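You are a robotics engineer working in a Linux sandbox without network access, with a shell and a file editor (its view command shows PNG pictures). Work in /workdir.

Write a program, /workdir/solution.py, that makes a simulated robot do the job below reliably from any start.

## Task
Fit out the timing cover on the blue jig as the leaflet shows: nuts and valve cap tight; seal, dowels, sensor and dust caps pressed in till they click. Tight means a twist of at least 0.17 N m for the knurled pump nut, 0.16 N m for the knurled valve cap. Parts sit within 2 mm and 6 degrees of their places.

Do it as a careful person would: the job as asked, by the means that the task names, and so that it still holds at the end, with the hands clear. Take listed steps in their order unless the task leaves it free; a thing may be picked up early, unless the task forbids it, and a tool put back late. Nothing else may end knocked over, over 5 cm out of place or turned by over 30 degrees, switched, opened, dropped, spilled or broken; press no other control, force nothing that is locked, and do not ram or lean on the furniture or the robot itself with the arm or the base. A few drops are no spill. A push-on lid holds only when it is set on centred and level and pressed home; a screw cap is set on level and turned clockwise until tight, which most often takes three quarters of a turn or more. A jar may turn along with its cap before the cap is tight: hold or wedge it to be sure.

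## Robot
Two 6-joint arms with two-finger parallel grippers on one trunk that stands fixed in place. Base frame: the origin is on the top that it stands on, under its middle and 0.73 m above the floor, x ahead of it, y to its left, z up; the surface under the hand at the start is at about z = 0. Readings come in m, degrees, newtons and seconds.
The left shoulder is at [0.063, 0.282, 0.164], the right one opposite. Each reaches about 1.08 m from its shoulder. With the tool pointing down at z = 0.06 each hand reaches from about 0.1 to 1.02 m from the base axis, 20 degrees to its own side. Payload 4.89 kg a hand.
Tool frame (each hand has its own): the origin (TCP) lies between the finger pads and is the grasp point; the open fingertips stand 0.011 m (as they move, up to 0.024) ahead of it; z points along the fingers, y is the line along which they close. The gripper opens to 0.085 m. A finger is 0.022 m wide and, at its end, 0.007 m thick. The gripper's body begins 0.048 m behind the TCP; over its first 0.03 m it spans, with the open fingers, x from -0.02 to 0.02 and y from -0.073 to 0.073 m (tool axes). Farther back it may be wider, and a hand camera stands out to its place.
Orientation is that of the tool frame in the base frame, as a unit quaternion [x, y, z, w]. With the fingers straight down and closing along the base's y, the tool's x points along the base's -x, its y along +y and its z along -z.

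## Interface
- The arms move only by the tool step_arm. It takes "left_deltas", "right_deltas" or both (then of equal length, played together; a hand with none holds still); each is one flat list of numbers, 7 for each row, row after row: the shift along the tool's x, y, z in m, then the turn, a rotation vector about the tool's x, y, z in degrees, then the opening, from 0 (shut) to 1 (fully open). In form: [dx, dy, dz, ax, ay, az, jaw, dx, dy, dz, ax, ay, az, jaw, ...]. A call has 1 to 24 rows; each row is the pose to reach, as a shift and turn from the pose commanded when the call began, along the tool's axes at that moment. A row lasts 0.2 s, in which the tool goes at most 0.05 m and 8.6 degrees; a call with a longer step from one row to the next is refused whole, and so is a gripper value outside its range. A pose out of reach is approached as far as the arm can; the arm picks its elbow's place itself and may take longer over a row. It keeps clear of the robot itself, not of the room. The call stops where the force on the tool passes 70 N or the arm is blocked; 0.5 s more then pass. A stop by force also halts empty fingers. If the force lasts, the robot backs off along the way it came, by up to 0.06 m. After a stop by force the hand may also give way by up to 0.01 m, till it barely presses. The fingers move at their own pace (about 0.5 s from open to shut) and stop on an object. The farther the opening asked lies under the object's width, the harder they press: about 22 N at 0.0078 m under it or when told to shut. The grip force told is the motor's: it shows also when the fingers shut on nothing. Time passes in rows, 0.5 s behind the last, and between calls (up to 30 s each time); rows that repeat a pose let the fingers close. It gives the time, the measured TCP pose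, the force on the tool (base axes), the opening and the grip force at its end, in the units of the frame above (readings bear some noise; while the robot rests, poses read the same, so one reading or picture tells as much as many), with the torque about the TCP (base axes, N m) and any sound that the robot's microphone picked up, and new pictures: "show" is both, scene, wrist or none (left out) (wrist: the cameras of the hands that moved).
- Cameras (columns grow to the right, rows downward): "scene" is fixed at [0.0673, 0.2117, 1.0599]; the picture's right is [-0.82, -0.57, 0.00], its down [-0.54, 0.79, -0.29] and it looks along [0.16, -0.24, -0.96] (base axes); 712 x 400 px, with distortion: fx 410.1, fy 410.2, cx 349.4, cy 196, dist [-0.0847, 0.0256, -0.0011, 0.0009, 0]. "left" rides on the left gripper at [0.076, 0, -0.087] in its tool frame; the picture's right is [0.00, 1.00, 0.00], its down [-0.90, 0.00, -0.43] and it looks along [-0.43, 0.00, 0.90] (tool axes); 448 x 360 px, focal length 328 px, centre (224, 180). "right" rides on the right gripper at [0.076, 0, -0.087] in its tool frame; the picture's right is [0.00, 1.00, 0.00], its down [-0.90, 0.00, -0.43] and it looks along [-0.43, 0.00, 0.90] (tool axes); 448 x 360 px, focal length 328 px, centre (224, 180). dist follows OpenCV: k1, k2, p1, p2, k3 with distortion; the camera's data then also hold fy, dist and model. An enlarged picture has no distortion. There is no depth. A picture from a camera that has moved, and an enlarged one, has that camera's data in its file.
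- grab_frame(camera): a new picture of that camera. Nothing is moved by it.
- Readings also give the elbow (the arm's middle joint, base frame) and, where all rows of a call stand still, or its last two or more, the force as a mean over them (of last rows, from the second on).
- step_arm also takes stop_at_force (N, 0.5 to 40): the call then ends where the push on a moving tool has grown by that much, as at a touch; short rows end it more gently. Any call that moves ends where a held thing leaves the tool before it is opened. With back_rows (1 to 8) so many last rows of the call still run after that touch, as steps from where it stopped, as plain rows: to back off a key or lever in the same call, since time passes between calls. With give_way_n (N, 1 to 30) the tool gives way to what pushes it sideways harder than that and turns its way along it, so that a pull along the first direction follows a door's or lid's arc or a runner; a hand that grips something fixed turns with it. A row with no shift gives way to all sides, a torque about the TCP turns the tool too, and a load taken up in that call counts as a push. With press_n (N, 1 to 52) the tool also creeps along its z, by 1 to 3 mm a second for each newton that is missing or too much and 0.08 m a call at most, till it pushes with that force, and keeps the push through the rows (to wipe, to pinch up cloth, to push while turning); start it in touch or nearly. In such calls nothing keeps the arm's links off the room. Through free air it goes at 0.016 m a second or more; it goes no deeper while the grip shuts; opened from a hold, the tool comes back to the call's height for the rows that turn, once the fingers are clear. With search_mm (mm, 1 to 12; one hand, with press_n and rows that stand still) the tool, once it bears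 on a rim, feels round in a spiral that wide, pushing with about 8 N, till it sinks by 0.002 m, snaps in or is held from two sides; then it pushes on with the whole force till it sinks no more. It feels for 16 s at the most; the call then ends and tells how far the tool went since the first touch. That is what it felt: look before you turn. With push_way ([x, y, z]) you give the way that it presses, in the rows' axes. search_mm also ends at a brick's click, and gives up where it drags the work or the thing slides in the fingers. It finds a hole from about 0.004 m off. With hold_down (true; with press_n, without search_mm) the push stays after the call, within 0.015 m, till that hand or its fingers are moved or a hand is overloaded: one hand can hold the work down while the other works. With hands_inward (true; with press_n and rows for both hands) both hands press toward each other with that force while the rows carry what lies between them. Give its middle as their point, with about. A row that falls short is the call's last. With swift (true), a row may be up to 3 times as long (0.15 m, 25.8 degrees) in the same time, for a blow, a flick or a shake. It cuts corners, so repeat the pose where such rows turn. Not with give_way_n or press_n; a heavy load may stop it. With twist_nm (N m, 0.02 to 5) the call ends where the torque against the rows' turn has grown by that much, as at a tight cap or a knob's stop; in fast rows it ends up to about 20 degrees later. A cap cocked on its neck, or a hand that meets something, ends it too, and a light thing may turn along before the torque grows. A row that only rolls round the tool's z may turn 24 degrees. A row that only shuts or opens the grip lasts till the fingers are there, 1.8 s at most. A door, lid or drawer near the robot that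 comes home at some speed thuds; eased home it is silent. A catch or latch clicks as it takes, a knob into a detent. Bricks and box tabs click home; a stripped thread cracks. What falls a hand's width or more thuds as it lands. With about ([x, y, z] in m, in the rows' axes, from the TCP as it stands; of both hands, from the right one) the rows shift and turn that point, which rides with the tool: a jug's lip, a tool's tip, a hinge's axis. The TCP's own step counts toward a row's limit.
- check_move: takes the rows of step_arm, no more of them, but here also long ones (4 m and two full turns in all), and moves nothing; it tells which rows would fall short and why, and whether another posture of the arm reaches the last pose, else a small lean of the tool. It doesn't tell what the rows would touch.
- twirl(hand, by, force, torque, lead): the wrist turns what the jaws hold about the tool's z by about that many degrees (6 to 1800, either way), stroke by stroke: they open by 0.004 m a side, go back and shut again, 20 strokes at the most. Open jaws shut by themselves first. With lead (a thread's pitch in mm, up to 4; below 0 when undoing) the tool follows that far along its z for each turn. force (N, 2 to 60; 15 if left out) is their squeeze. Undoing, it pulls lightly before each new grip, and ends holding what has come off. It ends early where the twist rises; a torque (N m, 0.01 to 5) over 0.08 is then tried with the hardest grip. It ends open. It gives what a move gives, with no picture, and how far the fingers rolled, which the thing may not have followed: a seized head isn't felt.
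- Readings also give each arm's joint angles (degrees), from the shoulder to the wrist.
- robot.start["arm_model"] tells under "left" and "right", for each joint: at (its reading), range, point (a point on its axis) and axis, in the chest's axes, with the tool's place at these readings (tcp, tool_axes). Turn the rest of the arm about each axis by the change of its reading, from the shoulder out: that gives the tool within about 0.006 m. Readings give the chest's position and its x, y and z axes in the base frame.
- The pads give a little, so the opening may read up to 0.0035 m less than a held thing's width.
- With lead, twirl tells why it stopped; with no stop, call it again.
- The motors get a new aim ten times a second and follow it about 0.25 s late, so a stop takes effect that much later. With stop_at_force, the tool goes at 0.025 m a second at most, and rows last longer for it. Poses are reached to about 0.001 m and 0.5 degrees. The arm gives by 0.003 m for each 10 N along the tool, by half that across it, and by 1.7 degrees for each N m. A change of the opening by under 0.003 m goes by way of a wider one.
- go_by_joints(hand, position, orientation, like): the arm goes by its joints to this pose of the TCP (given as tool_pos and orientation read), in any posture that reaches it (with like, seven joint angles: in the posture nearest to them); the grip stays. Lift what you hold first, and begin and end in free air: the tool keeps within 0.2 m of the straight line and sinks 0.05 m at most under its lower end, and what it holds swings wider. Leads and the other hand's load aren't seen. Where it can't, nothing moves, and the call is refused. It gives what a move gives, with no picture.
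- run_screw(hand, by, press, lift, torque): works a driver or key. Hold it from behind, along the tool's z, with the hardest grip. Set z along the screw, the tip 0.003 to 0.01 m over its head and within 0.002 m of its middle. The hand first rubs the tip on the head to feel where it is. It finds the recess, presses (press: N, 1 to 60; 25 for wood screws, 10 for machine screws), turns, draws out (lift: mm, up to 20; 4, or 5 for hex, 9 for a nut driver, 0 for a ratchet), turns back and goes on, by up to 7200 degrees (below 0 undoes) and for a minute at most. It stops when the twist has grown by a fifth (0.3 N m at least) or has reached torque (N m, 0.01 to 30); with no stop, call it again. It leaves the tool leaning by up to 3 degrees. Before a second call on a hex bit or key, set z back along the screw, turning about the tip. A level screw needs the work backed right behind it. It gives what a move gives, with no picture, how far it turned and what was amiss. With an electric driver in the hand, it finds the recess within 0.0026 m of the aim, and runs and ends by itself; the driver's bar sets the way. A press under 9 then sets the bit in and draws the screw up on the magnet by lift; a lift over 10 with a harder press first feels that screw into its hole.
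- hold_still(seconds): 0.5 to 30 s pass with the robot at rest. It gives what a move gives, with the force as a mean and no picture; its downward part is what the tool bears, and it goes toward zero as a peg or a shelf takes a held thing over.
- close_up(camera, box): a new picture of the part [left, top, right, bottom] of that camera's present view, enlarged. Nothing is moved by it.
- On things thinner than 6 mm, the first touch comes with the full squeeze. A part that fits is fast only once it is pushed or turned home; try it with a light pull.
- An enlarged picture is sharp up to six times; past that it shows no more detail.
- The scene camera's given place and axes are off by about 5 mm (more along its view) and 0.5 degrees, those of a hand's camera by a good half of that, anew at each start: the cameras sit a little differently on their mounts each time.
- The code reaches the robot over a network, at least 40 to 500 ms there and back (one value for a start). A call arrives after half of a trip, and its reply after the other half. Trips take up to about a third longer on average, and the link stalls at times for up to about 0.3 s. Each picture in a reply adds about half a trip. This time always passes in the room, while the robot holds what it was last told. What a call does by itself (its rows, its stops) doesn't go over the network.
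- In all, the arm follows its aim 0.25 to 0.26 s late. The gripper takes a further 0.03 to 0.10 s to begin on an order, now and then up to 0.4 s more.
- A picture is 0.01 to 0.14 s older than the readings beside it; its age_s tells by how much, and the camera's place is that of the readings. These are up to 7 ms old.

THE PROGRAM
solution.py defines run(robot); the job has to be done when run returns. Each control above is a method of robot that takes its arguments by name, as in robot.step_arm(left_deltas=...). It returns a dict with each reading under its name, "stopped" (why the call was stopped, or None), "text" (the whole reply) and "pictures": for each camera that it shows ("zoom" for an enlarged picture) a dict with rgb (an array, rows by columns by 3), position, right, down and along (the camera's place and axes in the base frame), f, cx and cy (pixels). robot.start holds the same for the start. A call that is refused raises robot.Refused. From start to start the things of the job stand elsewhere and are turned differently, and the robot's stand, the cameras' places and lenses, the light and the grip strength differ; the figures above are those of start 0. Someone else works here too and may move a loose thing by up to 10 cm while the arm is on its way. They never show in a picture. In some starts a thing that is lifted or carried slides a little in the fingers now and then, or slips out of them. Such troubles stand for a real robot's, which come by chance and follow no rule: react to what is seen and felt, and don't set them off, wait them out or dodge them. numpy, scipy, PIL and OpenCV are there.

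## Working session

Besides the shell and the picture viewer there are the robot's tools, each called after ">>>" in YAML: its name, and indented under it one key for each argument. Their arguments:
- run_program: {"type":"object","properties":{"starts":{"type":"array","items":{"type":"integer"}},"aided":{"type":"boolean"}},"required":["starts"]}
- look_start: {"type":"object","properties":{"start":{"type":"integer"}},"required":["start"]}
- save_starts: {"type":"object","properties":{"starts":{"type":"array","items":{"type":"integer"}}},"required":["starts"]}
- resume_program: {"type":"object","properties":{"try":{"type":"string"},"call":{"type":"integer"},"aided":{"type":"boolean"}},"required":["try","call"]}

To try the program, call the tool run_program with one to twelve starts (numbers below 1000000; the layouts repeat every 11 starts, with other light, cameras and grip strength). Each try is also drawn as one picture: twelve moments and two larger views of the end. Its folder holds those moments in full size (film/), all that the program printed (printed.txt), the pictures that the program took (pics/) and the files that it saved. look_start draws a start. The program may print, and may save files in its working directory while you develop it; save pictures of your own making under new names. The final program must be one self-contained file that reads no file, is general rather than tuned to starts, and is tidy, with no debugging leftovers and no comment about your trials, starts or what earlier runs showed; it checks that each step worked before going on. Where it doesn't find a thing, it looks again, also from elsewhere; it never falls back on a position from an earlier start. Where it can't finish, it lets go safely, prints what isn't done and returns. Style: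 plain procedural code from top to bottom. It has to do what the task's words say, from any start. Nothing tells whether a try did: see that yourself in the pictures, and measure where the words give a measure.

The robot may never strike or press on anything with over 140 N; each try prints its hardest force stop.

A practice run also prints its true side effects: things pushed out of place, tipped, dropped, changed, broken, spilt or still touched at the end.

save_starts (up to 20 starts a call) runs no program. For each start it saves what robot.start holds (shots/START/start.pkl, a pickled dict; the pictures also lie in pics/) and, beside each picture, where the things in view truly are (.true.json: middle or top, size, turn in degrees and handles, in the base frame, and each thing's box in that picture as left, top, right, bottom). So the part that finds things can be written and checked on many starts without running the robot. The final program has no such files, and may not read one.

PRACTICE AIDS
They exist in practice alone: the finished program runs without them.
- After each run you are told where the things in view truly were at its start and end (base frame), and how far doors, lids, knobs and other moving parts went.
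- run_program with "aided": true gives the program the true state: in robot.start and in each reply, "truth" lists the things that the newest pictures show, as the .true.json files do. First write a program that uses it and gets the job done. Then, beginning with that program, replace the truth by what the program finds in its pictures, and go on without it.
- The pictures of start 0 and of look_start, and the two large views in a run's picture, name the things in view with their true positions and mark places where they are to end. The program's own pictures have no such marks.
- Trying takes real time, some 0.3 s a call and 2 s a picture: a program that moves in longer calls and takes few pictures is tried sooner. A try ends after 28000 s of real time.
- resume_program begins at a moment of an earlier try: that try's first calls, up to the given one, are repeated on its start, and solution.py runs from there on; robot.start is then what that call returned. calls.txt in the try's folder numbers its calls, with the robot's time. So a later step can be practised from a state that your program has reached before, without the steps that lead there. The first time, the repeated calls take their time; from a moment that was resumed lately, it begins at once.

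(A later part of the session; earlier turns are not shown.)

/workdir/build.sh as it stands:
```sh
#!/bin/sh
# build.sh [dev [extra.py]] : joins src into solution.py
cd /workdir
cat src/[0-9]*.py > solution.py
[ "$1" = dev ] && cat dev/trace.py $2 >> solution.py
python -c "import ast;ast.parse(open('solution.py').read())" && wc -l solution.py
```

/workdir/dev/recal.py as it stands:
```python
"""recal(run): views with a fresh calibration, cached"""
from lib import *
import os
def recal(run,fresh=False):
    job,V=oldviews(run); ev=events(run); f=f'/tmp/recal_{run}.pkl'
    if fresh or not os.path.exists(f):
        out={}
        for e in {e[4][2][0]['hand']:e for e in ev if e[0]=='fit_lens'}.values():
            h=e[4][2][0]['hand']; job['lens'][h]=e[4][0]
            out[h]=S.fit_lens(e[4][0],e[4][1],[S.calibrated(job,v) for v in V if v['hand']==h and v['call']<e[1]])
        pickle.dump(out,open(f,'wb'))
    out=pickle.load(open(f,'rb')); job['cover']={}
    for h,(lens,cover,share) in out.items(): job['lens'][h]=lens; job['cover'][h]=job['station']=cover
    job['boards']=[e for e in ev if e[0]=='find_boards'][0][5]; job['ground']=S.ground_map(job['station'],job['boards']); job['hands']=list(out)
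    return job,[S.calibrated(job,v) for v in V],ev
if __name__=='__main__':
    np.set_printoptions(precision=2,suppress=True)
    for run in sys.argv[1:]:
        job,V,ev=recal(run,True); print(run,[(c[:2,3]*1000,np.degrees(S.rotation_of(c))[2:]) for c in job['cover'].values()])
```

```bash
cd /workdir && cat src/40_looking.py src/50_planning.py
```

```text
# ------------------------------------------------------------------------------------------------------ looking

def view_from(job, hand, tool, focal=FOCAL, centre=PICTURE / 2):
    """What is known of a hand camera's view at a pose of the tool, short of the picture."""
    view = {"hand": hand, "given tool": tool, "given f": focal, "centre": centre, "width": job["width"][hand]}
    view, joints = calibrated(job, view), joints_for(hand, tool)
    arm = arm_at(hand, job["joints"][hand] if joints is None else joints)[1]
    return dict(view, open=open_mask(view, np.vstack([arm[arm[:, 4] <= 4, :4], body_beside(job, hand)])))


def given_tool(job, hand, picture):
    """The tool's pose as a picture's data have it; notes by how much that is off from the readings."""
    camera = np.eye(4)
    camera[:3] = np.column_stack([picture[key] for key in ("right", "down", "along", "position")])
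    tool = shift(camera[:3, 3]) @ spin(rotation_of(camera)) @ inverse(MOUNT)
    job["offsets"][hand].append(departure(job["felt"][hand], tool))
    return tool


def take_view(job, hand, point=None, radius=None):
    """A picture from a hand's camera: all of its view, or an enlargement of what lies within a radius of a point."""
    if radius is None:
        picture = call(job, "grab_frame", camera=hand)["pictures"][hand]
    else:
        view = view_from(job, hand, job["tool"][hand])
        half = np.clip(FOCAL * radius / moved(inverse(view["camera"]), point)[2] / PICTURE[1], 1 / 12, 1 / 2) * PICTURE
        middle = np.clip(project(view, point), half, PICTURE - half)
        box = np.rint(np.r_[middle - half, middle + half]).astype(int).tolist()
        picture = call(job, "close_up", camera=hand, box=box)["pictures"]["zoom"]
    view = view_from(job, hand, given_tool(job, hand, picture), picture["f"], np.array([picture["cx"], picture["cy"]]))
    return dict(view, rgb=np.float32(picture["rgb"]))


def aimed(point, yaw, pitch, away):
    """The tool's pose when its camera looks at a point from some way away, at a pitch from straight down."""
    attitude = turn(Z, yaw) @ turn(Y, angle_between(MOUNT[:3, 2], Z) - pitch) @ DOWN
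    return shift(point - moved(attitude @ MOUNT, away * Z)) @ attitude


def chart(job):
    """Brings the maps up to date: the ground with the fitted parts, and the airspace well above everything."""
    job["fixed"] = with_parts(job["ground"], job["fitted"])
    job["airspace"] = np.maximum(cv2.dilate(with_parts(job["fixed"], job["loose"]), np.ones((25, 25))) + 0.015, 0.07)


def use(job, hand):
    """Gets the other arm out of the way."""
    park(job, other_hand(hand))
    return hand


def look_at(job, hand, point, radius, earlier):
    """An enlarged view of a point from close by, from another side than the earlier views; None if there is none."""
    around = point + level_points(circle(0, 0, radius / MM / 2, 8), 4)
    points, options = riding_points(job, hand), []
    for yaw, pitch, away in itertools.product(range(0, 360, 20), (-10, 8, 25, 42, 55), (0.2, 0.28)):
        tool = aimed(point, yaw, pitch, away)
        if is_clear(job, hand, tool, points, job["airspace"]):
            apart = min([angle_between((tool @ MOUNT)[:3, 2], point - view["camera"][:3, 3]) for view in earlier] + [42])
            options.append((effort(job["joints"][hand], joints_for(hand, tool)) + 15 * away - 0.25 * apart
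                            + 0.02 * abs(pitch - 25), tool))
    options = [(cost - 12 * in_sight(view_from(job, hand, tool), around, job["fixed"]).mean(), tool)
               for cost, tool in sorted(options, key=lambda option: option[0])[:60]]
    for _, tool in sorted(options, key=lambda option: option[0])[:8]:
        if travel(job, hand, tool):
            return take_view(job, hand, point, radius)
    return None


def nearest_hands(job, point):
    return sorted(job["hands"], key=lambda hand: distance(moved(MIRROR[hand], ARM_BASE), point))


def look_down_on(job, point):
    """A wide view of a point from high above it, or None."""
    hand = use(job, nearest_hands(job, point)[0])
    heading = point - moved(MIRROR[hand], ARM_BASE)
    for pitch in (0, 20):
        if travel(job, hand, aimed(point, math.degrees(math.atan2(heading[1], heading[0])), pitch, 0.5)):
            view = take_view(job, hand)
            job["lens"][hand]["grey"] = bench_grey([view], blank_map())
            return calibrated(job, view)
    return None


def find_jig(job):
    """Sweeps the bench from the middle outward till the cover shows; gives its pose, or None."""
    views = []
    for x, y in itertools.product((0.35, 0.5), (-0.12, 0.12, 0.45, -0.45, 0.8, -0.8)):
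        views += filter(None, [look_down_on(job, np.array([x, y, 0]))])
        cover = find_cover(views)
        if cover is not None:
            if distance(cover[:2, 3], (x, y)) > 0.08:
                views += filter(None, [look_down_on(job, cover[:3, 3])])
            return find_cover(views)
    return None


def bench_points(job):
    """A grid of the places where a part may lie."""
    points = map_points(job["fixed"][::20, ::20], 20 * MM).reshape(-1, 3)
    x, y, z = moved(inverse(job["station"]), points).T / MM
    feet = np.min([np.hypot(*(points[:, :2] / MM - foot[:2]).T) - foot[3] for foot in FEET], 0)
    return points[(BENCH_DEPTH[0] < x) & (x < BENCH_DEPTH[1]) & (BENCH_SIDES[0] < y) & (y < BENCH_SIDES[1])
                  & (feet > 5) & ((x < LEAFLET_FOOT) | (z < BOARD_TOP + 1))]


def sweep(job, hand, wanted, views):
    """Adds wide views from one hand till each wanted point that it can see has been seen from two sides."""
    targets, options = wanted + 10 * MM * Z, []
    set_jaw(job, use(job, hand), FULL_WIDTH)
    for spot, yaw, pitch in itertools.product(np.unique(np.rint(wanted[:, :2] / 0.1), axis=0) * 0.1,
                                              range(0, 360, 45), (5, 30)):
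        tool = aimed(np.r_[spot, 0], yaw, pitch, 0.33)
        if is_clear(job, hand, tool, riding_points(job, hand), job["airspace"]):
            options.append((tool, joints_for(hand, tool), sight_lines(job, view_from(job, hand, tool), targets)))
    lines = [sight_lines(job, view, targets) for view in views] + [0 * targets]
    while options:
        cosines = np.einsum("anc,bnc->nab", lines, lines)
        unseen, settled = ~cosines.any((1, 2)), ((cosines != 0) & (cosines < 0.95)).any((1, 2))
        mean = unit(np.sum(lines, 0))
        gains = np.array([line.any(1) @ (unseen + 0.4 * (~settled & ((line * mean).sum(1) < 0.94)))
                          for *_, line in options])
        if gains.max() < 4:
            break
        tool, *_ = options.pop((gains / [3 + effort(job["joints"][hand], option[1]) for option in options]).argmax())
        if travel(job, hand, tool):
            views.append(take_view(job, hand))
            lines.append(sight_lines(job, views[-1], targets))


def sight_lines(job, view, points):
    """The direction from which a view shows each point well; zero where it does not."""
    lines = points - view["camera"][:3, 3]
    framed = (abs(project(view, points) - PICTURE / 2) < PICTURE / 2 - 18).all(1)
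    good = framed & in_sight(view, points, job["fixed"]) & (np.linalg.norm(lines, axis=1) < 0.45)
    return unit(lines) * good[:, None]


def calibrate(job, hand, views):
    """Finds how a hand's camera sits, and where the cover is for that arm, from views all round the cover."""
    cover, views = job["station"], [view for view in views if view["hand"] == hand]
    for _ in range(2):
        for x, y, roll, pitch in CALIBRATION_VIEWS:
            tools = [aimed(moved(cover, level_points([(x, y)], COVER_TOP)[0]), yaw, pitch, 0.2) for yaw in range(0, 360, 15)]
            tools = [tool for tool in tools if is_clear(job, hand, tool, riding_points(job, hand), job["airspace"])]
            tools.sort(key=lambda tool: abs(joints_for(hand, tool)[5] - math.radians(roll)))
            if any(travel(job, hand, tool) for tool in tools[:3]):
                views.append(take_view(job, hand))
        job["lens"][hand]["grey"] = bench_grey(views, job["fixed"])
        lens, cover, share = fit_lens(job["lens"][hand], cover, [calibrated(job, view) for view in views])
        if share > 0.4:
            job["lens"][hand], job["cover"][hand] = lens, cover
            break
    return views


def survey(job, wanted):
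    """Looks over some points of the bench, each with the nearer hand, and notes the boards and loose parts there."""
    views = []
    for hand in sorted(job["hands"], key=lambda hand: -effort(job["joints"][hand], PARKED)):
        own = wanted[[nearest_hands(job, point)[0] == hand for point in wanted]]
        if len(own):
            sweep(job, hand, own, views)
        if hand not in job["cover"]:
            views = [view for view in views if view["hand"] != hand] + calibrate(job, use(job, hand), views)
    job["hands"] = list(job["cover"])
    views = [calibrated(job, view) for view in views]
    if job["boards"] is None and job["hands"]:
        job["station"] = job["cover"][nearest_hands(job, job["station"][:3, 3])[0]]
        job["boards"] = find_boards(views, job["station"])
        job["ground"] = ground_map(job["station"], job["boards"])
    job["loose"] = [part for part in job["loose"] if cdist([part["pose"][:2, 3]], wanted[:, :2]).min() > 0.02]
    chart(job)
    names = [name for name, _ in STEPS]
    for part in job["fitted"] + [part for part in job["loose"] if part["score"] > PROVEN]:
        if part["name"] in names:
            names.remove(part["name"])
    job["loose"] += spot_parts(names, views, job["fixed"], wanted, job["loose"], job["mistaken"] + job["fitted"])
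    chart(job)


def inspect(job, sighting):
    """Looks closely at a sighting and replaces it with what is there; None if that is no such part."""
    name, spot = sighting["name"], middle_of(sighting["name"], sighting["pose"])
    radius, views, part = shape_of(name)["radius"], [], dict(score=0)
    hand = use(job, nearest_hands(job, spot)[0])
    job["jaw"][hand] = FULL_WIDTH
    for count in range(3):
        views += filter(None, [look_at(job, hand, spot, radius + 14 * MM, views)])
        if count and len(views) > 1:
            part = dict(locate(name, views, job["fixed"], spot, 14 * MM, fine=True), hand=hand)
            if not LIKELY - 0.1 < part["score"] < SURE:
                break
    job["loose"] = without(job["loose"], [sighting])
    if part["score"] > PROVEN:
        job["loose"] = [other for other in job["loose"] if not overlap(part, other)] + [part]
    elif sighting["score"] < SURE:
        job["mistaken"].append(sighting)
    chart(job)
    return part if part["score"] > PROVEN else None


def find(job, name):
    """A loose part of a kind, seen from close by; where it is gone, looks around that place and then everywhere."""
    for reach in (0, 0.14, 0.3, 2.0):
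        job["mistaken"] = [] if reach == 0.3 else job["mistaken"]
        wanted = bench_points(job)
        wanted = wanted[np.linalg.norm((wanted - job["last seen"].get(name, 0.9 * X))[:, :2], axis=1) < reach]
        if len(wanted):
            survey(job, wanted)
        for sighting in sorted(job["loose"], key=lambda part: -part["score"]):
            if sighting["name"] == name:
                part = inspect(job, sighting)
                if part:
                    return part
                if sighting["score"] > PROVEN:
                    job["last seen"][name] = sighting["pose"][:3, 3]
    return None


# ----------------------------------------------------------------------------------------------------- planning

@functools.cache
def grips_of(name):
    """The ways to hold a part, the best first; each has the tool's pose in the part's frame.

    The fingers always close across the part's axis. At a pitch of 0 they point along it, from the top.
    """
    part, shape = PARTS[name], shape_of(name)
    width, low, high = np.array(part["band"]) * MM
    band, usual = np.linspace(low, high, 50)[:, None] * Z, (low + high) / 2 - part["tips"] * MM
    grips = []
    for pitch, aside, deeper in itertools.product(range(-165, 181, 15), (0, 4, -4, 8, -8), np.arange(-15, 19, 1.5)):
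        tips = shift((low + high) / 2 * Z) @ turn(Y, pitch) @ DOWN @ shift((aside * MM, 0, usual + deeper * MM))
        x, _, z = moved(inverse(tips), band).T
        contact = ((abs(x) < FINGER[0][0]) & (z < 0)).mean() * (high - low) / MM
        x, y, z = moved(inverse(tips), shape["surface"][:3000]).T
        fouled = ((abs(x) < FINGER[0][0] + MM) & (z < MM) & (abs(y) > width / 2 + 0.7 * MM)).any()
        if contact > 2 and not fouled and z.min() > -FINGER[2][2] and (pitch or deeper <= 0):
            cost = 0.3 * max(9 - contact, 0) ** 2 + 0.15 * abs(deeper) + 0.4 * abs(aside)
            grips.append(dict(tool=tips @ shift(-tips_ahead(width) * Z), pitch=pitch,
                              cost=cost + 0.2 * abs(pitch) + 6 * bool(pitch)))
    return sorted(grips, key=cost_of)


def cost_of(option):
    return option["cost"]


def handiest(options, joints):
    """Stances with the way to them from some joint angles counted into their cost, the best first."""
    return sorted((dict(stance, cost=stance["cost"] + effort(joints, stance["joints"]) / 2) for stance in options),
                  key=cost_of)


def was_refused(job, joints):
    return any(effort(joints, other) < 0.2 for other in job["refused"])


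def cramping(maps, points):
    """The cost of how near some points come to anything; infinite where they touch."""
    cells = cells_of(points)
    return next((cost for cost, heights in maps if (points[:, 2] > heights[cells] + 0.7 * MM).all()), math.inf)


def stances(job, hand, name, frame, grip, maps):
    """The turns about a frame's z at which the hand can reach in with a grip (the tool's pose in that frame)."""
    width, found = PARTS[name]["band"][0] * MM, {}
    shut = hand_points(round(width, 3))
    for azimuth in PARTS[name].get("azimuths", range(0, 360, 10)):
        tool = frame @ turn(Z, azimuth) @ grip
        lean = angle_between(tool[:3, 2], -Z)
        joints = joints_for(hand, tool) if lean < 56 else None
        if not in_range(joints) or cramping(maps[-1:], moved(tool, shut)) == math.inf or was_refused(job, joints):
            continue
        costs = {}
        for opening, cost in ((width + 14 * MM, 0), (width + 5 * MM, 3)):
            points = hand_points(round(opening, 3))
            swept = np.vstack([shut] + [points - back * Z for back in (0, 0.01, 0.025, 0.045)])
            costs[opening] = cost + cramping(maps, moved(tool, swept)) + 0.1 * lean
        opening = min(costs, key=costs.get)
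        points = hand_points(round(opening, 3))
        if costs[opening] < math.inf and is_clear(job, hand, tool, points, maps[-1][1]):
            found[azimuth] = dict(hand=hand, tool=tool, hover=tool @ shift(-0.045 * Z), joints=joints, opening=opening,
                                  cost=costs[opening] + 5 * (body_gap(job, hand, tool, points) < 0.025))
    return found


def free_spots(job, hand, name, near):
    """A few bare, flat places, handy for a hand, where a part can be put down."""
    room = np.ones((2 * int(shape_of(name)["radius"] / MM + 25) + 1,) * 2)
    bumps = cv2.morphologyEx(with_parts(job["fixed"], job["loose"]), cv2.MORPH_GRADIENT, room)
    points = bench_points(job)
    reach = np.linalg.norm(points - moved(MIRROR[hand], ARM_BASE), axis=1)
    handy = (reach > 0.33) & (reach < 0.65) & (abs(points[:, 0] - 0.36) < 0.2) & (points[:, 2] < COVER_FLOOR * MM)
    spots = []
    for point in sorted(points[handy & (bumps[cells_of(points)] == 0)], key=functools.partial(distance, near)):
        if len(spots) < 3 and all(distance(point, spot) > 0.08 for spot in spots):
            spots.append(point)
    return spots


def seat_of(job, hand, place):
    return job["cover"][hand] @ shift(np.array(place) * MM)


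def seat_stances(job, hand, name, place, grip, maps):
    """The stances in which a grip brings a part to its seat, or as near above it as the part may be let go.

    "stroke" tells by how many degrees the hand can go on clockwise round the seat.
    """
    part, seat = PARTS[name], seat_of(job, hand, place)
    for drop in range(0, part["drop"] + 1):
        found = stances(job, hand, name, shift(drop * MM * Z) @ seat, grip["tool"], maps)
        for azimuth, stance in found.items():
            stroke = next((more for more in range(0, 150, 10) if (azimuth - more - 10) % 360 not in found), 150)
            stance.update(seat=seat, drop=drop * MM, stroke=stroke,
                          hover=shift((part["travel"] - drop + 8) * MM * Z) @ stance["tool"])
            stance["cost"] += 0.3 * abs(grip["pitch"]) + 0.1 * (150 - stroke) * (part["fix"] == "screw")
        found = {azimuth: stance for azimuth, stance in found.items() if stance["stroke"] > 30 or part["fix"] != "screw"}
        if found:
            return found
    return {}


def bench_stances(job, hand, name, spots, grip, maps):
    """The stances in which a grip puts a part down upright or, if that takes too much lean, on its side."""
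    attitude = turn(Y, -90 * np.sign(grip["pitch"]) * (abs(grip["pitch"]) > 50))
    points = moved(attitude, shape_of(name)["surface"])
    resting = shift(-np.r_[points[:, :2].mean(0), points[:, 2].min()]) @ attitude
    for spot in spots:
        found = stances(job, hand, name, shift(spot), resting @ grip["tool"], maps)
        if found:
            return {azimuth: dict(stance, hover=shift(0.02 * Z) @ stance["tool"]) for azimuth, stance in found.items()}
    return {}


def room_maps(job, part):
    """Height maps of all but one part, ever less widened, each with the cost of needing to come that near."""
    heights = with_parts(job["fixed"], without(job["loose"], [part]))
    return [(cost, cv2.dilate(heights, cv2.getStructuringElement(cv2.MORPH_ELLIPSE, (2 * room + 1,) * 2)))
            for room, cost in ((5, 0), (3, 2), (2, 5), (1, 12))]


def least_seating_cost(job, name, place, maps):
    """The cost of seating a part that can be gripped in any way."""
    least = math.inf
    for grip, hand in itertools.product(grips_of(name), job["hands"]):
        if grip["cost"] + 0.4 * abs(grip["pitch"]) < least and abs(grip["pitch"]) < 50:
            least = min([least] + [grip["cost"] + stance["cost"]
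                                   for stance in seat_stances(job, hand, name, place, grip, maps).values()])
    return least


def plans_for(job, part, place):
    """Stances for taking a part, the best first, each with the stances ("puts") for setting it down from that grip.

    It goes to its place on the cover or, if it has none or is better gripped anew, on to the bench.
    """
    name, maps, joints = part["name"], room_maps(job, part), job["joints"]
    job, plans, best = dict(job, joints=dict.fromkeys(HANDS, PARKED)), [], math.inf
    least = least_seating_cost(job, name, place, maps) if place else 0
    detour, flips = least + 14 * bool(place), (0, 180) if PARTS[name].get("reversible") else (0,)
    spots = {hand: free_spots(job, hand, name, part["pose"][:3, 3]) for hand in job["hands"]}
    for grip, hand, flip in itertools.product(grips_of(name), nearest_hands(job, part["pose"][:3, 3]), flips):
        if grip["cost"] + min(0.4 * abs(grip["pitch"]), detour) > best or best <= least + 3:
            continue
        pose = part["pose"] @ about(shape_of(name)["middle"], turn(Y, flip))
        takes = stances(job, hand, name, pose, grip["tool"], maps)
        ways = [(0, seat_stances(job, hand, name, place, grip, maps))] if takes and place else []
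        if takes and grip["cost"] + detour < best and (abs(grip["pitch"]) < 50 or pose[2, 2] < -0.5):
            ways.append((detour, bench_stances(job, hand, name, spots[hand], grip, maps)))
        for (azimuth, stance), (cost, puts) in itertools.product(takes.items(), ways):
            puts = handiest([put for turned, put in puts.items()
                             if "seat" not in put or (turned - azimuth) % PARTS[name].get("repeat", 10) == 0],
                            stance["joints"])
            if puts:
                cost += grip["cost"] + 0.3 * effort(joints[hand], stance["joints"]) + 6 * (hand != part["hand"])
                plans.append(dict(stance, grip=grip, pose=pose, puts=puts, cost=cost + stance["cost"] + puts[0]["cost"]))
                best = min(best, plans[-1]["cost"])
    return sorted(plans, key=cost_of)
```

```bash
cd /workdir && cat src/55_handling.py src/60_job.py dev/trace.py dev/tr.sh
```

```text
# ----------------------------------------------------------------------------------------------------- handling

def over(job, hand, tool):
    """The lowest pose in free air straight above a pose."""
    return shift(max(MM - gap_under(job["airspace"], moved(tool, riding_points(job, hand))), 5 * MM) * Z) @ tool


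def approach(job, options):
    """Brings a hand to hover at the first of some stances that the robot accepts; gives that stance, or None."""
    patience = len(job["refused"]) + 8
    for stance in options:
        hand = stance["hand"]
        if len(job["refused"]) < patience and not was_refused(job, stance["joints"]):
            job["jaw"][use(job, hand)] = 0 if job["held"][hand] else stance["opening"]
            path = route(job, hand, over(job, hand, stance["hover"]), [stance["hover"], stance["tool"]])
            if path:
                return stance if follow(job, hand, path) and not creep(job, hand, stance["hover"]) else None
            job["refused"].append(stance["joints"])
    return None


def withdraw(job, hand, back):
    """Draws the tool back a little and then up into free air; False if something held it."""
    clear = shift(back) @ job["tool"][hand]
    path = straight(job["tool"][hand], clear, 4 * MM) + straight(clear, over(job, hand, clear))
    return not play(job, hand, path[:MAX_ROWS], stop_at_force=12)["stopped"]


def let_go(job, hand, opening):
    """Opens the fingers and draws the hand away from what they held."""
    job["held"][hand] = None
    set_jaw(job, hand, opening)
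    withdraw(job, hand, -0.025 * job["tool"][hand][:3, 2])


def has_hold(job, hand, name):
    return job["jaw"][hand] == 0 and abs(job["width"][hand] + MM - PARTS[name]["band"][0] * MM) < 3.5 * MM


def pick_up(job, part, plan):
    """From where it hovers, the hand takes a part and lifts it into free air; False if it does not hold it then."""
    hand, name = plan["hand"], part["name"]
    middle, radius = middle_of(name, plan["pose"]), shape_of(name)["radius"]
    patches = patches_of([take_view(job, hand, middle, radius + 10 * MM)], middle, radius + 10 * MM, radius / 40)
    pose = fit_pose(name, plan["pose"], patches, job["fixed"], (4, 3, 2, 2),
                    (plan["pose"], np.diag([1 / MM, 1 / MM, 50 / MM, 3000, 3000, 100])))
    tool = pose @ inverse(plan["pose"]) @ plan["tool"]
    if likeness(name, pose, patches, job["fixed"]) > 0.55 * part["score"] and not creep(job, hand, tool):
        set_jaw(job, hand, 0)
    if has_hold(job, hand, name):
        offset = (inverse(job["felt"][hand]) @ tool)[:3, 3] * (1, 0, 1)
        job["held"][hand] = dict(name=name, pose=shift(offset) @ inverse(tool) @ pose)
        job["loose"] = without(job["loose"], [part])
        chart(job)
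        if withdraw(job, hand, 0.02 * Z) and has_hold(job, hand, name):
            return True
        job["loose"].append(part)
    let_go(job, hand, plan["opening"])
    return False


def take(job, part, place):
    """Picks a part up by the best plan that the robot accepts; gives that plan, or None if the part is not in hand."""
    for _ in range(3):
        plans = plans_for(job, part, place)
        plan = approach(job, plans)
        if plan:
            return plan if pick_up(job, part, plan) else None
        if not plans:
            part["hemmed in"] = True
            break
    return None


def put_down(job, plan):
    """Sets the held part down at a bare place; if it has slipped out of the fingers, notes where to look for it."""
    hand, held = plan["hand"], job["held"][plan["hand"]]
    name, grip, put = held["name"], dict(plan["grip"]), None
    if has_hold(job, hand, name):
        if abs(grip["pitch"]) < 50:
            grip["tool"] = inverse(held["pose"])
        spots = free_spots(job, hand, name, job["tool"][hand][:3, 3])
        puts = bench_stances(job, hand, name, spots, grip, room_maps(job, None))
        put = approach(job, handiest(puts.values(), job["joints"][hand]))
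    if put:
        creep(job, hand, shift(-8 * MM * Z) @ put["tool"], 14 * MM, 2)
        job["loose"].append(dict(name=name, pose=job["tool"][hand] @ held["pose"], score=1.0))
        chart(job)
    elif has_hold(job, hand, name):
        creep(job, hand, shift(-job["tool"][hand][2, 3] * Z) @ job["tool"][hand], force=2)
    job["last seen"][name] = job["tool"][hand][:3, 3]
    let_go(job, hand, (put or plan)["opening"])


def check_hold(job, hand):
    """Looks how the held part sits between the fingers and notes it; False if it has slid from where it was."""
    held = job["held"][hand]
    name, radius = held["name"], shape_of(held["name"])["radius"]
    middle = middle_of(name, job["felt"][hand] @ held["pose"])
    view = take_view(job, hand, middle, radius + 10 * MM)
    coarse, sharp = (patches_of([view], middle, radius + 20 * MM, radius / count) for count in (30, 90))
    firmness = np.diag([1 / MM, 2 / MM, 3 / MM, 200, 20, 6]) @ np.kron(np.eye(2), view["tool"][:3, :3].T)
    fits = []
    for slide in (0, 3 * MM, -3 * MM):
        guess = view["tool"] @ shift(slide * X) @ held["pose"]
        pose = fit_pose(name, guess, coarse, job["fixed"], (3, 3, 2, 2), (guess, firmness))
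        pose = fit_pose(name, pose, sharp, job["fixed"], (5, 4, 3, 2, 2), (guess, firmness))
        fits.append((likeness(name, pose, coarse, job["fixed"]) + 0.1 * (not slide), inverse(view["tool"]) @ pose))
    score, pose = max(fits, key=lambda fit: fit[0])
    _say("hold", score, (middle_of(name, pose) - middle_of(name, held["pose"])) * 1000, np.degrees(rotation_of(pose @ inverse(held["pose"]))))
    steady = (score > 0.3 and distance(middle_of(name, pose), middle_of(name, held["pose"])) < 1.8 * MM
              and angle_between(pose[:3, 2], held["pose"][:3, 2]) < 4)
    if score > 0.3 and (not steady or "holes" in PARTS[name]):
        held["pose"] = pose
    return steady


def push_down(job, hand, force, **options):
    """Presses straight down with a force."""
    play(job, hand, [job["tool"][hand]] * 6, press_n=force, push_way=(-job["tool"][hand][2, :3]).tolist(), **options)


def set_in(job, hand, put):
    """Lowers the held part into its seat; False if it stays out.

    Where it catches, it is lifted and tried again a little to one side, and then the tool feels round for the way in.
    """
    name, held = job["held"][hand]["name"], job["held"][hand]["pose"]
    part, pose = PARTS[name], put["tool"] @ held
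    seated = shift((put["seat"] - pose)[:3, 3]) @ about(pose[:3, 3], swing(pose[:3, 2], Z)) @ put["tool"]
    seated = put["seat"] @ inverse(held) if "holes" in part else seated
    stop = put["drop"] + part["proud"] * MM
    for count in range(part["tries"] + 2):
        goal = shift(moved(turn(Z, 137.5 * count), 0.35 * MM * math.sqrt(count) * X)) @ seated
        creep(job, hand, shift((part["travel"] + 3) * MM * Z) @ goal, force=10 if count else 3)
        creep(job, hand, shift((stop if put["drop"] else stop - 3 * MM) * Z) @ goal, 1.0, 3)
        _say("stop", (job["felt"][hand] - shift(stop * Z) @ seated)[:3, 3] * 1000)
        if count >= part["tries"] and has_hold(job, hand, name) and (job["felt"][hand] - seated)[2, 3] > stop + SLACK:
            push_down(job, hand, 10, search_mm=3)
            _say("searched", (job["felt"][hand] - shift(stop * Z) @ seated)[:3, 3] * 1000)
        if not has_hold(job, hand, name) or (job["felt"][hand] - seated)[2, 3] < stop + SLACK:
            return True
    return False


def screw_home(job, hand, name, put):
    """Turns a part on its thread clockwise, stroke by stroke, till it twice resists the twist; False if it never does."""
    start, pace = shift((job["tool"][hand] - put["tool"])[2, 3] * Z) @ put["tool"], 7.5
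    for _ in range(3600 // put["stroke"]):
        angles = np.arange(pace, put["stroke"] + 1, pace)[:20]
        stroke = [shift(-LEAD * angle / 360 * Z) @ about(put["seat"][:3, 3], turn(Z, -angle)) @ start for angle in angles]
        if not has_hold(job, hand, name):
            break
        resisted = "torque" in (play(job, hand, stroke, twist_nm=TIGHT)["stopped"] or "")
        if resisted and pace < 2:
            return True
        done = angle_between(start[:3, 1], job["tool"][hand][:3, 1])
        start = shift(max(-LEAD * done / 360, (put["tool"] - start)[2, 3]) * Z) @ start
        set_jaw(job, hand, put["opening"])
        play(job, hand, stroke[:int(done / pace)][::-1] + [start] * 2)
        set_jaw(job, hand, 0)
        pace = 1.5 if resisted else 7.5
    return False


def has_clicked(job):
    return [sound for sound in job["heard"] if sound in ("snap", "pop")][-1:] == ["snap"]


def feel_top(job, hand, name, puts):
    """Touches a part in its seat with the fingertips and presses it home if need be; gives how high it then stands."""
    part, shape, options = PARTS[name], shape_of(name), []
    opening = part["probe"] * MM
    for put in puts:
        tool = shift(moved(put["seat"], shape["height"] * Z) - put["tool"][:3, 3]) @ put["tool"]
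        x, y, z = moved(inverse(tool) @ put["seat"], shape["surface"]).T
        under = (abs(x) < FINGER[0][0]) & (abs(y) > opening / 2) & (abs(y) < opening / 2 + FINGER[0][1])
        tool = tool @ shift((z[under].min() - tips_ahead(opening)) * Z)
        options.append(dict(put, tool=tool, hover=shift((part["travel"] + 6) * MM * Z) @ tool, opening=opening))
    stance = approach(job, handiest(options, job["joints"][hand]))
    if not stance:
        return math.inf
    creep(job, hand, shift(-4 * MM * Z) @ stance["tool"], 8 * MM, 3)
    for force in (25, 35, 45) if part["fix"] == "press" else (10,):
        excess = (job["felt"][hand] - stance["tool"])[2, 3]
        _say("top", excess * 1000)
        unfinished = not has_clicked(job) if part["fix"] == "press" else excess > SLACK
        if unfinished and -3 * MM < excess < 6 * MM:
            push_down(job, hand, force)
            play(job, hand, straight(job["tool"][hand], shift(5 * MM * Z) @ job["felt"][hand], 3 * MM))
            creep(job, hand, shift(-4 * MM * Z) @ stance["tool"], 8 * MM, 3)
    excess = (job["felt"][hand] - stance["tool"])[2, 3]
    withdraw(job, hand, 0.01 * Z)
    return excess


def install(job, plan, fussy):
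    """Carries the held part to its seat, makes it fast and checks it; False if it is not in and fast after that.

    While it is fussy, it does not set in a part that has slid in the fingers.
    """
    hand, name = plan["hand"], job["held"][plan["hand"]]["name"]
    put, job["heard"] = approach(job, plan["puts"]), []
    if not put or not has_hold(job, hand, name) or not check_hold(job, hand) and fussy:
        return False
    if not set_in(job, hand, put):
        withdraw(job, hand, PARTS[name]["travel"] * MM * Z)
        return False
    tight = PARTS[name]["fix"] == "screw" and screw_home(job, hand, name, put)
    let_go(job, hand, put["opening"])
    part = dict(name=name, pose=put["seat"], score=1.0)
    job["loose"].append(part)
    chart(job)
    excess = feel_top(job, hand, name, plan["puts"])
    done = abs(excess) < 2 * MM and {"lay": True, "screw": tight, "press": has_clicked(job)}[PARTS[name]["fix"]]
    if done:
        job["fitted"].append(job["loose"].pop())
        chart(job)
    return done


# ------------------------------------------------------------------------------------------------------ the job

def new_job(robot):
    """Everything that the program knows, as it is at the start."""
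    job = {"robot": robot, "hands": list(HANDS), "tool": {}, "felt": {}, "doubt": {}, "joints": {}, "width": {},
           "force": {}, "heard": [], "jaw": dict.fromkeys(HANDS, FULL_WIDTH), "held": dict.fromkeys(HANDS),
           "lens": {hand: dict(mount=MOUNT, scale=1.0, grey=None) for hand in HANDS},
           "offsets": {hand: [] for hand in HANDS}, "cover": {}, "boards": None, "airspace": blank_map() + 0.3,
           "loose": [], "fitted": [], "mistaken": [], "last seen": {}, "refused": []}
    noted(job, robot.start)
    for hand in HANDS:
        given_tool(job, hand, robot.start["pictures"][hand])
        track(job, hand, None)
    return job


def get_to_know(job):
    """Finds the jig, and surveys the bench with the hands that can reach it; False if it cannot be made out."""
    job["station"] = find_jig(job)
    if job["station"] is None:
        return False
    job["hands"] = [hand for hand in HANDS if distance(moved(MIRROR[hand], ARM_BASE), job["station"][:3, 3]) < 0.8]
    job["ground"] = ground_map(job["station"], [])
    chart(job)
    survey(job, bench_points(job))
    return bool(job["hands"])


def clear_around(job, point, margin, spared):
    """Moves the loose parts within a margin of a point to bare places, all but one; tells whether any was moved."""
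    cleared = False
    for sighting in without(job["loose"], [spared]):
        part = inspect(job, sighting) if covers(sighting, point, margin) else None
        plan = take(job, part, None) if part else None
        if plan:
            put_down(job, plan)
            cleared = True
    return cleared


def fit_step(job, name, place):
    """Fits one part, finding and gripping it anew as often as need be; False if that does not succeed."""
    job["refused"], seat, carried = [], moved(job["station"], np.array(place) * MM), 0
    for _ in range(10):
        clear_around(job, seat, shape_of(name)["radius"], None)
        part = find(job, name)
        plan = take(job, part, place) if part else None
        if not part or "hemmed in" in part and not any(clear_around(job, point, 0.06, part)
                                                       for point in (middle_of(name, part["pose"]), seat)):
            break
        if plan and "seat" in plan["puts"][0]:
            carried += 1
            if install(job, plan, fussy=carried % 3 > 0):
                return True
        if plan and job["held"][plan["hand"]]:
            put_down(job, plan)
    return False


def run(robot):
    job, steps = new_job(robot), list(STEPS)
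    if get_to_know(job):
        while steps and fit_step(job, *steps[0]):
            steps.pop(0)
    for hand in HANDS:
        park(job, hand)
    print("Not done: " + ", ".join(name for name, _ in steps) if steps else "The timing cover is fitted out.")


# ---- development only: records calls and traces functions
import pickle as _pk, time as _tm, traceback as _tb
_FINE=0; _LOG=[]; _TXT=[]; _JOB={}; _T=[0.0]
def _fmt(v):
    if isinstance(v,dict) and 'name' in v and 'pose' in v:
        return f"<{v['name']} {v.get('score',0):.2f} {np.round(middle_of(v['name'],v['pose'])*1000,1).tolist()} T{angle_between(v['pose'][:3,2],Z):.1f}>"
    if isinstance(v,dict) and 'puts' in v:
        return f"<plan {v['hand']} pitch{v['grip']['pitch']} grip{v['grip']['cost']:.1f} cost{v['cost']:.1f} put{v['puts'][0]['cost']:.1f} drop{v['puts'][0].get('drop')} stroke{v['puts'][0].get('stroke')}>"
    if isinstance(v,dict): return '<view>' if 'camera' in v else '{}'
    if isinstance(v,np.ndarray): return str(np.round(np.r_[v[:3,3]*1000,angle_between(v[:3,2],Z)],1).tolist()) if v.shape==(4,4) else str(np.round(v,4 if abs(v).max()<1 and _FINE else 1).tolist()) if v.size<7 else f'a{v.shape}'
    if isinstance(v,(list,tuple)):
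        n=1 if v and isinstance(v[0],dict) and 'name' not in v[0] else 25
        return '['+', '.join(_fmt(x) for x in v[:n])+(f' ..{len(v)}' if len(v)>n else '')+']'
    if isinstance(v,(float,np.floating)): return f'{v:.4f}'
    return str(v)
def _say(*a): _TXT.append(f"[{len(_LOG)-1} {_T[0]:.0f}s] "+' '.join(_fmt(x) for x in a))
def _light(v):
    if isinstance(v,dict): return {k:_light(x) for k,x in v.items() if k not in('robot','airspace','ground','fixed','views','rgb','open')}
    if isinstance(v,(list,tuple)): return type(v)(_light(x) for x in v[:3 if len(v) and isinstance(v[0],dict) and 'hover' in v[0] else 40])
    return v
_EV=[]
def _trace(name):
    f=globals()[name]
    def g(*a,**k):
        n=len(_LOG); t=_tm.process_time(); before=_light(_JOB.get('job',{}))
        if name in _ENTER: _say('>>',name,*[x for x in a if x is not _JOB.get('job')])
        r=f(*a,**k)
        if name=='new_job': _JOB['job']=r; return r
        _say(name,*[x for x in a if x is not _JOB.get('job') and name not in('spot_parts','fit_lens')],'->',r,f'(from {n}, cpu {_tm.process_time()-t:.1f})')
        _EV.append((name,n,len(_LOG),before,_light([x for x in a if x is not _JOB.get('job') and not(isinstance(x,np.ndarray) and x.size>1e5)]),_light(r)))
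        return r
    globals()[name]=g
class _Rec:
    def __init__(s,robot): s.r=robot; s.start=robot.start; s.Refused=robot.Refused; _LOG.append(('start',{},robot.start,0))
    def __getattr__(s,n):
        f=getattr(s.r,n)
        def g(**k):
            t=_tm.time()
            try: r=f(**k)
            except s.Refused as e:
                _LOG.append((n,k,{'text':'REFUSED '+str(e),'stopped':None},0)); _say('REFUSED',n,str(e)); raise
            _LOG.append((n,k,r,_tm.time()-t)); _T[0]=r.get('t',_T[0])
            if n=='check_move' and 'fall short' in r['text']: _say('   check:',r['text'][:170])
            elif n not in('check_move','grab_frame','close_up'):
                extra=[l for l in r['text'].split('\n') if not l.startswith(('t:','left_','right_','chest','left joints','right joints'))]
                hand=k.get('hand') or ('left' if 'left_deltas' in k else 'right')
                opts={a:b for a,b in k.items() if 'deltas' not in a and a!='swift'}
                if extra or opts: _say('  ',n,str(opts)[:90],np.array(r[hand+'_tool_pos'])*1000,'F',np.array(r[hand+'_contact_force']),'Tz',r[hand+'_torque'][2],'w',r[hand+'_gripper_width'],' | '.join(extra).replace("the force on the tool changed by as much as was asked; the commanded pose now lies on the row's line, as far along as the tool got",'touch')[:330])
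            return r
        return g
_ENTER=('fit_step',)
for _n in 'new_job find_jig fit_lens find_boards spot_parts inspect plans_for pick_up check_hold install set_in put_down press_home screw_home feel_top fit_step'.split():
    if _n in globals(): _trace(_n)
_fit=fit_step
def fit_step(job,name,place):
    if not _fit(job,name,place): print('FAILED',name)
    return True
_run=run
def run(robot):
    try: (globals().get('_dev') or _run)(_Rec(robot))
    except Exception: _say(_tb.format_exc()); print(_tb.format_exc()[-700:])
    finally:
        _pk.dump(_LOG,open('log.pkl','wb')); _pk.dump(_EV,open('events.pkl','wb')); open('trace.txt','w').write('\n'.join(_TXT)+'\n')
#!/bin/sh
# tr.sh RUN : compact trace
sed -E "s/step_arm \{'stop_at_force': ([0-9]+)\} \[[^]]*\]/sf\1/; s/step_arm \{'press_n': ([0-9]+)[^[]*\[[^[]*\[[^]]*\]/press\1/; s/\(from [0-9]+, cpu ([0-9.]+)\)/c\1/; s/ c[0-4]\.[0-9]$//; s/  +/ /g; s/stopped in row ([0-9]+) \([a-z]+ hand\):/row\1/; s/; the commanded pose is now the measured one//; s/the [a-z]+ tool went since the first touch: \[[^]]*\]//; s/it sank and bears again, or is held from two sides/sank/; s/^\[([0-9]+) [0-9]+s\]/\1/" /workdir/runs/$1/trace.txt | grep -vE "(sf[0-9]+|twist_nm.:) .* w [0-9.]+ *(row[0-9]+ touch)?$|find_jig|find_boards|fit_lens|(pick_up|set_in) .*True" | sed -E 's/(plans_for) <[^>]*> (\[[^]]*\]|None) -> \[(<[^>]*>)/\3/; s/pick_up <[^>]*> <[^>]*>/pick_up/; s/(inspect [a-z]+) <[a-z ]*([0-9.]+)[^>]*>/\1 \2/; s/check: .*\(row [0-9]+: ([^;]*);.*/check: \1/' | uniq -f 1 -c | sed -E 's/^ +1 //; s/^ +([0-9]+) /\1x /' | cut -c1-${2:-260} | awk '/=====|>> fit_step/{printf "\n%s", $0; next}{printf " | %s", $0}'; echo
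```

```bash
cd /workdir/dev && cat s2.py | head -40; (timeout 500 python e2.py > /tmp/e2.out 2>&1; tail -30 /tmp/e2.out)
```

```text
from recal import *
from e2 import grid
ims=[]
for s,name,c in ((22,'dowel',(.386,.111,.013)),(30,'dowel',(.28,.209,.013)),(31,'valve piston',(.227,.052,.038))):
    run=f'007_start{s}'; job,V,ev=recal(run); e=[e for e in ev if e[0]=='spot_parts'][0]; c=np.array(c)
    job.update(fitted=[],loose=[]); S.chart(job); first=[e for e in ev if e[0]=='find_jig'][0][2]; H=job['fixed']
    views=[v for v in V if first<=v['call']<e[1]]; W=S.bench_points(job); W=W[np.linalg.norm((W-c)[:,:2],axis=1)<.05]; col=S.PARTS[name]['colour']
    print(S.likely_spots(views,H,W)[col])
    N=S.nooks(H,W); N=N[np.argsort(np.linalg.norm((N-c)[:,:2],axis=1))[:3]]
    for spot in [c,*N]:
        p=S.locate(name,views,H,spot,8*MM+.8*S.shape_of(name)['radius'],upright=True); print(np.round(spot*1000),S.shows_colour(views,H,spot,col),round(p['score'],2),np.round(S.middle_of(name,p['pose'])*1000))
    pose=S.shift(c-S.shape_of(name)['middle']); vs=sorted([v for v in views if S.in_sight(v,c[None]+(0,0,.01),H)[0]],key=lambda v:S.distance(v['camera'][:3,3],c))[:6]
    r=S.shape_of(name)['radius']; print([round(S.likeness(name,pose,S.patches_of([v],c,.05,r/25),H),2) for v in vs])
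    ims+=[overlay(v,[(name,pose)],c,.035,260) for v in vs]+[np.zeros((260,260,3),np.uint8)]*(6-len(vs))
grid(ims,6,'a')
crank seal 0.71 0.73 0.83 0.81
chain guide 0.94 0.86 0.85
pump liner 0.66 0.60 0.71
pump rotor 0.63 0.63 0.74
pump flange 0.76 0.70 0.66
pump nut 0.92 0.88 0.85 0.86 0.77 0.78
valve piston 0.61 0.35(false) 0.43(false) 0.67 0.59
valve spring 0.79 0.76 0.79 0.75
valve cap 0.96 0.94 0.92 0.33 0.91 0.48(false) 0.00(false) 0.97 0.93 0.98
dowel 0.91 0.93 0.93 0.93 0.89 0.86
crank sensor 0.79 0.80 0.77
dust cap 0.94 0.90 0.90 0.96 0.88 0.89
```

```bash
cd /workdir && ./build.sh dev && cat dev/e2.py dev/e1.py dev/recal.py
```

```text
1934 solution.py
from lib import *
def cases(pat='*',kind='cases'):
    for f in sorted(glob.glob(f'/workdir/dev/{kind}_{pat}.pkl')):
        st,b,cs=pickle.load(open(f,'rb')); g=S.ground_map(st,b)
        for c in cs:
            c['views']=[dict(v,rgb=np.float32(v['rgb']),open=np.float32(v['open'])) for v in c['views']]; c['heights']=S.with_parts(g,c['fitted']); yield c
def grid(ims,n,name):
    ims=ims+[0*ims[0]]*(-len(ims)%n); cv2.imwrite(f'/workdir/pics/{name}.png',np.vstack([np.hstack(ims[i:i+n]) for i in range(0,len(ims),n)])[:,:,::-1])
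if __name__=='__main__':
    ims=[]; seen=set(); R={}
    for c in cases():
        p=S.locate(c['name'],c['views'],c['heights'],c['spot'],14*MM,fine=True); t=c['truth']
        bad=t and (p['score']<.65 or abs(tilt(p['pose'])-t['tilt'])>4)
        R.setdefault(c['name'],[]).append(f"{p['score']:.2f}"+('(false)' if not t else f"(T{tilt(p['pose']):.0f}/{t['tilt']})" if abs(tilt(p['pose'])-t['tilt'])>4 else ''))
        if bad and (c['run'],c['name']) not in seen:
            seen.add((c['run'],c['name']))
            ims+=[overlay(v,[(c['name'],p['pose'])],c['spot'],S.shape_of(c['name'])['radius']+6*MM,260) for v in c['views'][:2]]
    for k,v in R.items(): print(k,*v)
    grid(ims[:24],6,'e2')
"""Builds a test set of close looks with truth."""
from recal import *
CASES=[]
for run in sys.argv[1:]:
    job,V,ev=recal(run); log=load(run); cases=[]
    for e in ev:
        if e[0]!='inspect': continue
        views=[v for v in V if e[1]<=v['call']<e[2]]; s=[x for x in e[4] if isinstance(x,dict)][0]; spot=S.middle_of(s['name'],s['pose'])
        T=[t for v in views for t in v['truth'] if t['name'] in NAMES] or truth_of(log,e[2])
        T=[t for t in T if NAMES[t['name']]==s['name'] and S.distance(t['centre'],spot)<.02]
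        cases.append(dict(run=run,call=e[1],name=s['name'],spot=spot,truth=T[0] if T else None,views=[dict(v,rgb=np.uint8(v['rgb']),open=np.uint8(v['open'])) for v in views],fitted=e[3]['fitted']))
    pickle.dump((job['station'],job['boards'],cases),open(f'/workdir/dev/cases_{run}.pkl','wb'))
"""recal(run): views with a fresh calibration, cached"""
from lib import *
import os
def recal(run,fresh=False):
    job,V=oldviews(run); ev=events(run); f=f'/tmp/recal_{run}.pkl'
    if fresh or not os.path.exists(f):
        out={}
        for e in {e[4][2][0]['hand']:e for e in ev if e[0]=='fit_lens'}.values():
            h=e[4][2][0]['hand']; job['lens'][h]=e[4][0]
            out[h]=S.fit_lens(e[4][0],e[4][1],[S.calibrated(job,v) for v in V if v['hand']==h and v['call']<e[1]])
        pickle.dump(out,open(f,'wb'))
    out=pickle.load(open(f,'rb')); job['cover']={}
    for h,(lens,cover,share) in out.items(): job['lens'][h]=lens; job['cover'][h]=job['station']=cover
    job['boards']=[e for e in ev if e[0]=='find_boards'][0][5]; job['ground']=S.ground_map(job['station'],job['boards']); job['hands']=list(out)
    return job,[S.calibrated(job,v) for v in V],ev
if __name__=='__main__':
    np.set_printoptions(precision=2,suppress=True)
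    for run in sys.argv[1:]:
        job,V,ev=recal(run,True); print(run,[(c[:2,3]*1000,np.degrees(S.rotation_of(c))[2:]) for c in job['cover'].values()])
```

>>> run_program:
  starts: [33,41,38]
  aided: true

```text
start 33: the program ran to its end; ended at 1563 s after 773 calls; force stops 0; side effects: none; picture: runs/012_start33/film.png
truly, at the start (base frame, m): pump liner middle [0.235, -0.294, 0.021], turned 52.0 degrees; pump rotor middle [0.179, -0.532, 0.022], turned 105.0 degrees; pump flange middle [0.144, -0.171, 0.016], turned 105.0 degrees; chain guide middle [0.434, 0.159, 0.022], turned -77.0 degrees; valve piston middle [0.233, -0.519, 0.021], turned 3.0 degrees; valve spring middle [0.272, -0.55, 0.014], turned -29.0 degrees; crank seal middle [0.401, 0.274, 0.03], turned 96.0 degrees; crank sensor middle [0.206, 0.338, 0.022], turned -134.0 degrees; knurled valve cap middle [0.313, -0.398, 0.028], turned -18.0 degrees; blued dowel middle [0.386, 0.111, 0.013], turned 83.0 degrees; blued dowel middle [0.1, 0.064, 0.013], turned -149.0 degrees; dust cap middle [0.082, 0.113, 0.011], turned -138.0 degrees; dust cap middle [0.143, 0.126, 0.011], turned 112.0 degrees; knurled pump nut middle [0.495, -0.401, 0.013], turned 103.0 degrees; knurled pump nut middle [0.452, -0.256, 0.025], turned 64.0 degrees; leaflet middle [0.637, -0.11, 0.133], turned -90.0 degrees
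truly, at the end (base frame, m): pump rotor middle [0.349, -0.235, 0.047], turned -170.0 degrees; pump flange middle [0.357, -0.229, 0.052], turned -90.0 degrees; chain guide middle [0.349, -0.029, 0.05], turned -90.0 degrees; crank seal middle [0.349, -0.093, 0.046], turned 50.0 degrees; crank sensor middle [0.457, -0.071, 0.063], turned 121.0 degrees; knurled valve cap middle [0.219, -0.123, 0.054], turned 124.0 degrees; blued dowel middle [0.351, 0.019, 0.053], turned 71.0 degrees; blued dowel middle [0.448, -0.129, 0.053], turned -129.0 degrees; dust cap middle [0.247, -0.175, 0.054], turned -138.0 degrees; dust cap middle [0.401, -0.169, 0.054], turned 108.0 degrees; knurled pump nut middle [0.396, -0.238, 0.061], turned 109.0 degrees; knurled pump nut middle [0.319, -0.201, 0.061], turned 7.0 degrees; red air coupling middle [0.253, -0.77, 0.022], turned 90.0 degrees; part sensor middle [0.253, -0.725, 0.019], turned 90.0 degrees; blue air coupling middle [0.253, -0.68, 0.022], turned 90.0 degrees; centring ring middle [0.323, -0.685, 0.021], turned 90.0 degrees
The timing cover is fitted out.

start 41: the program ran to its end; ended at 1524 s after 770 calls; force stops 0; side effects: none; picture: runs/012_start41/film.png
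truly, at the start (base frame, m): pump liner middle [0.409, -0.44, 0.009], turned 43.0 degrees; pump rotor middle [0.448, -0.188, 0.034], turned -113.0 degrees; pump flange middle [0.288, -0.269, 0.024], turned -35.0 degrees; chain guide middle [0.157, 0.308, 0.015], turned -97.0 degrees; valve piston middle [0.496, -0.115, 0.033], turned -38.0 degrees; valve spring middle [0.515, -0.356, 0.014], turned -91.0 degrees; crank seal middle [0.412, 0.259, 0.03], turned 165.0 degrees; crank sensor middle [0.196, 0.472, 0.022], turned -34.0 degrees; knurled valve cap middle [0.161, -0.264, 0.013], turned -152.0 degrees; blued dowel middle [0.506, 0.271, 0.013], turned 51.0 degrees; blued dowel middle [0.28, 0.209, 0.013], turned -27.0 degrees; dust cap middle [0.249, 0.426, 0.011], turned -150.0 degrees; dust cap middle [0.151, 0.102, 0.011], turned 119.0 degrees; knurled pump nut middle [0.311, -0.434, 0.013], turned 46.0 degrees; knurled pump nut middle [0.213, -0.168, 0.025], turned -3.0 degrees; leaflet middle [0.637, -0.01, 0.133], turned -90.0 degrees
truly, at the end (base frame, m): pump rotor middle [0.349, -0.135, 0.047], turned -90.0 degrees; pump flange middle [0.358, -0.13, 0.052], turned -90.0 degrees; chain guide middle [0.349, 0.071, 0.05], turned -90.0 degrees; crank seal middle [0.349, 0.007, 0.046], turned 127.0 degrees; crank sensor middle [0.457, 0.029, 0.063], turned -153.0 degrees; knurled valve cap middle [0.219, -0.023, 0.054], turned 43.0 degrees; blued dowel middle [0.351, 0.119, 0.053], turned -32.0 degrees; dust cap middle [0.247, -0.075, 0.053], turned 90.0 degrees; dust cap middle [0.401, -0.069, 0.053], turned 129.0 degrees; knurled pump nut middle [0.396, -0.138, 0.061], turned 158.0 degrees; knurled pump nut middle [0.319, -0.101, 0.061], turned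 1.0 degrees; red air coupling middle [0.253, -0.67, 0.022], turned 90.0 degrees; gripper body middle [0.228, -0.88, 0.032], turned -90.0 degrees; nylon finger pad middle [0.398, -0.66, 0.026], turned 90.0 degrees; parts board middle [0.338, -0.625, 0.008], turned -90.0 degrees; nylon finger pad middle [0.398, -0.59, 0.026], turned 90.0 degrees
The timing cover is fitted out.

start 38: the program ran to its end; ended at 1511 s after 787 calls; force stops 0; side effects: none; picture: runs/012_start38/film.png
truly, at the start (base frame, m): pump liner middle [0.47, -0.29, 0.021], turned 96.0 degrees; pump rotor middle [0.331, -0.53, 0.028], turned 180.0 degrees; pump flange middle [0.184, -0.515, 0.02], turned -174.0 degrees; chain guide middle [0.186, 0.009, 0.019], turned -104.0 degrees; valve piston middle [0.371, -0.413, 0.036], turned 83.0 degrees; valve spring middle [0.298, -0.466, 0.029], turned -26.0 degrees; crank seal middle [0.388, 0.33, 0.015], turned 4.0 degrees; knurled valve cap middle [0.487, -0.174, 0.025], turned -174.0 degrees; blued dowel middle [0.556, 0.14, 0.013], turned -163.0 degrees; blued dowel middle [0.154, 0.078, 0.013], turned -153.0 degrees; dust cap middle [0.298, 0.313, 0.011], turned -111.0 degrees; knurled pump nut middle [0.266, -0.548, 0.013], turned -59.0 degrees; knurled pump nut middle [0.497, -0.505, 0.013], turned 43.0 degrees; parts board middle [0.338, 0.2, 0.008], turned -90.0 degrees; nylon finger pad middle [0.398, -0.69, 0.026], turned 90.0 degrees; centring ring middle [0.323, -0.685, 0.021], turned 90.0 degrees
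truly, at the end (base frame, m): chain guide middle [0.349, -0.029, 0.05], turned -90.0 degrees; crank sensor middle [0.457, -0.071, 0.063], turned 23.0 degrees; dust cap middle [0.247, -0.175, 0.053], turned -143.0 degrees; red air coupling middle [0.253, -0.77, 0.022], turned 90.0 degrees; part sensor middle [0.253, -0.725, 0.019], turned 90.0 degrees; blue air coupling middle [0.253, -0.68, 0.022], turned 90.0 degrees; centring ring middle [0.323, -0.685, 0.021], turned 90.0 degrees; nylon finger pad middle [0.398, -0.76, 0.026], turned 90.0 degrees; parts board middle [0.338, -0.725, 0.008], turned -90.0 degrees; nylon finger pad middle [0.398, -0.69, 0.026], turned 90.0 degrees; gripper body middle [0.228, -0.98, 0.032], turned -90.0 degrees
The timing cover is fitted out.
```

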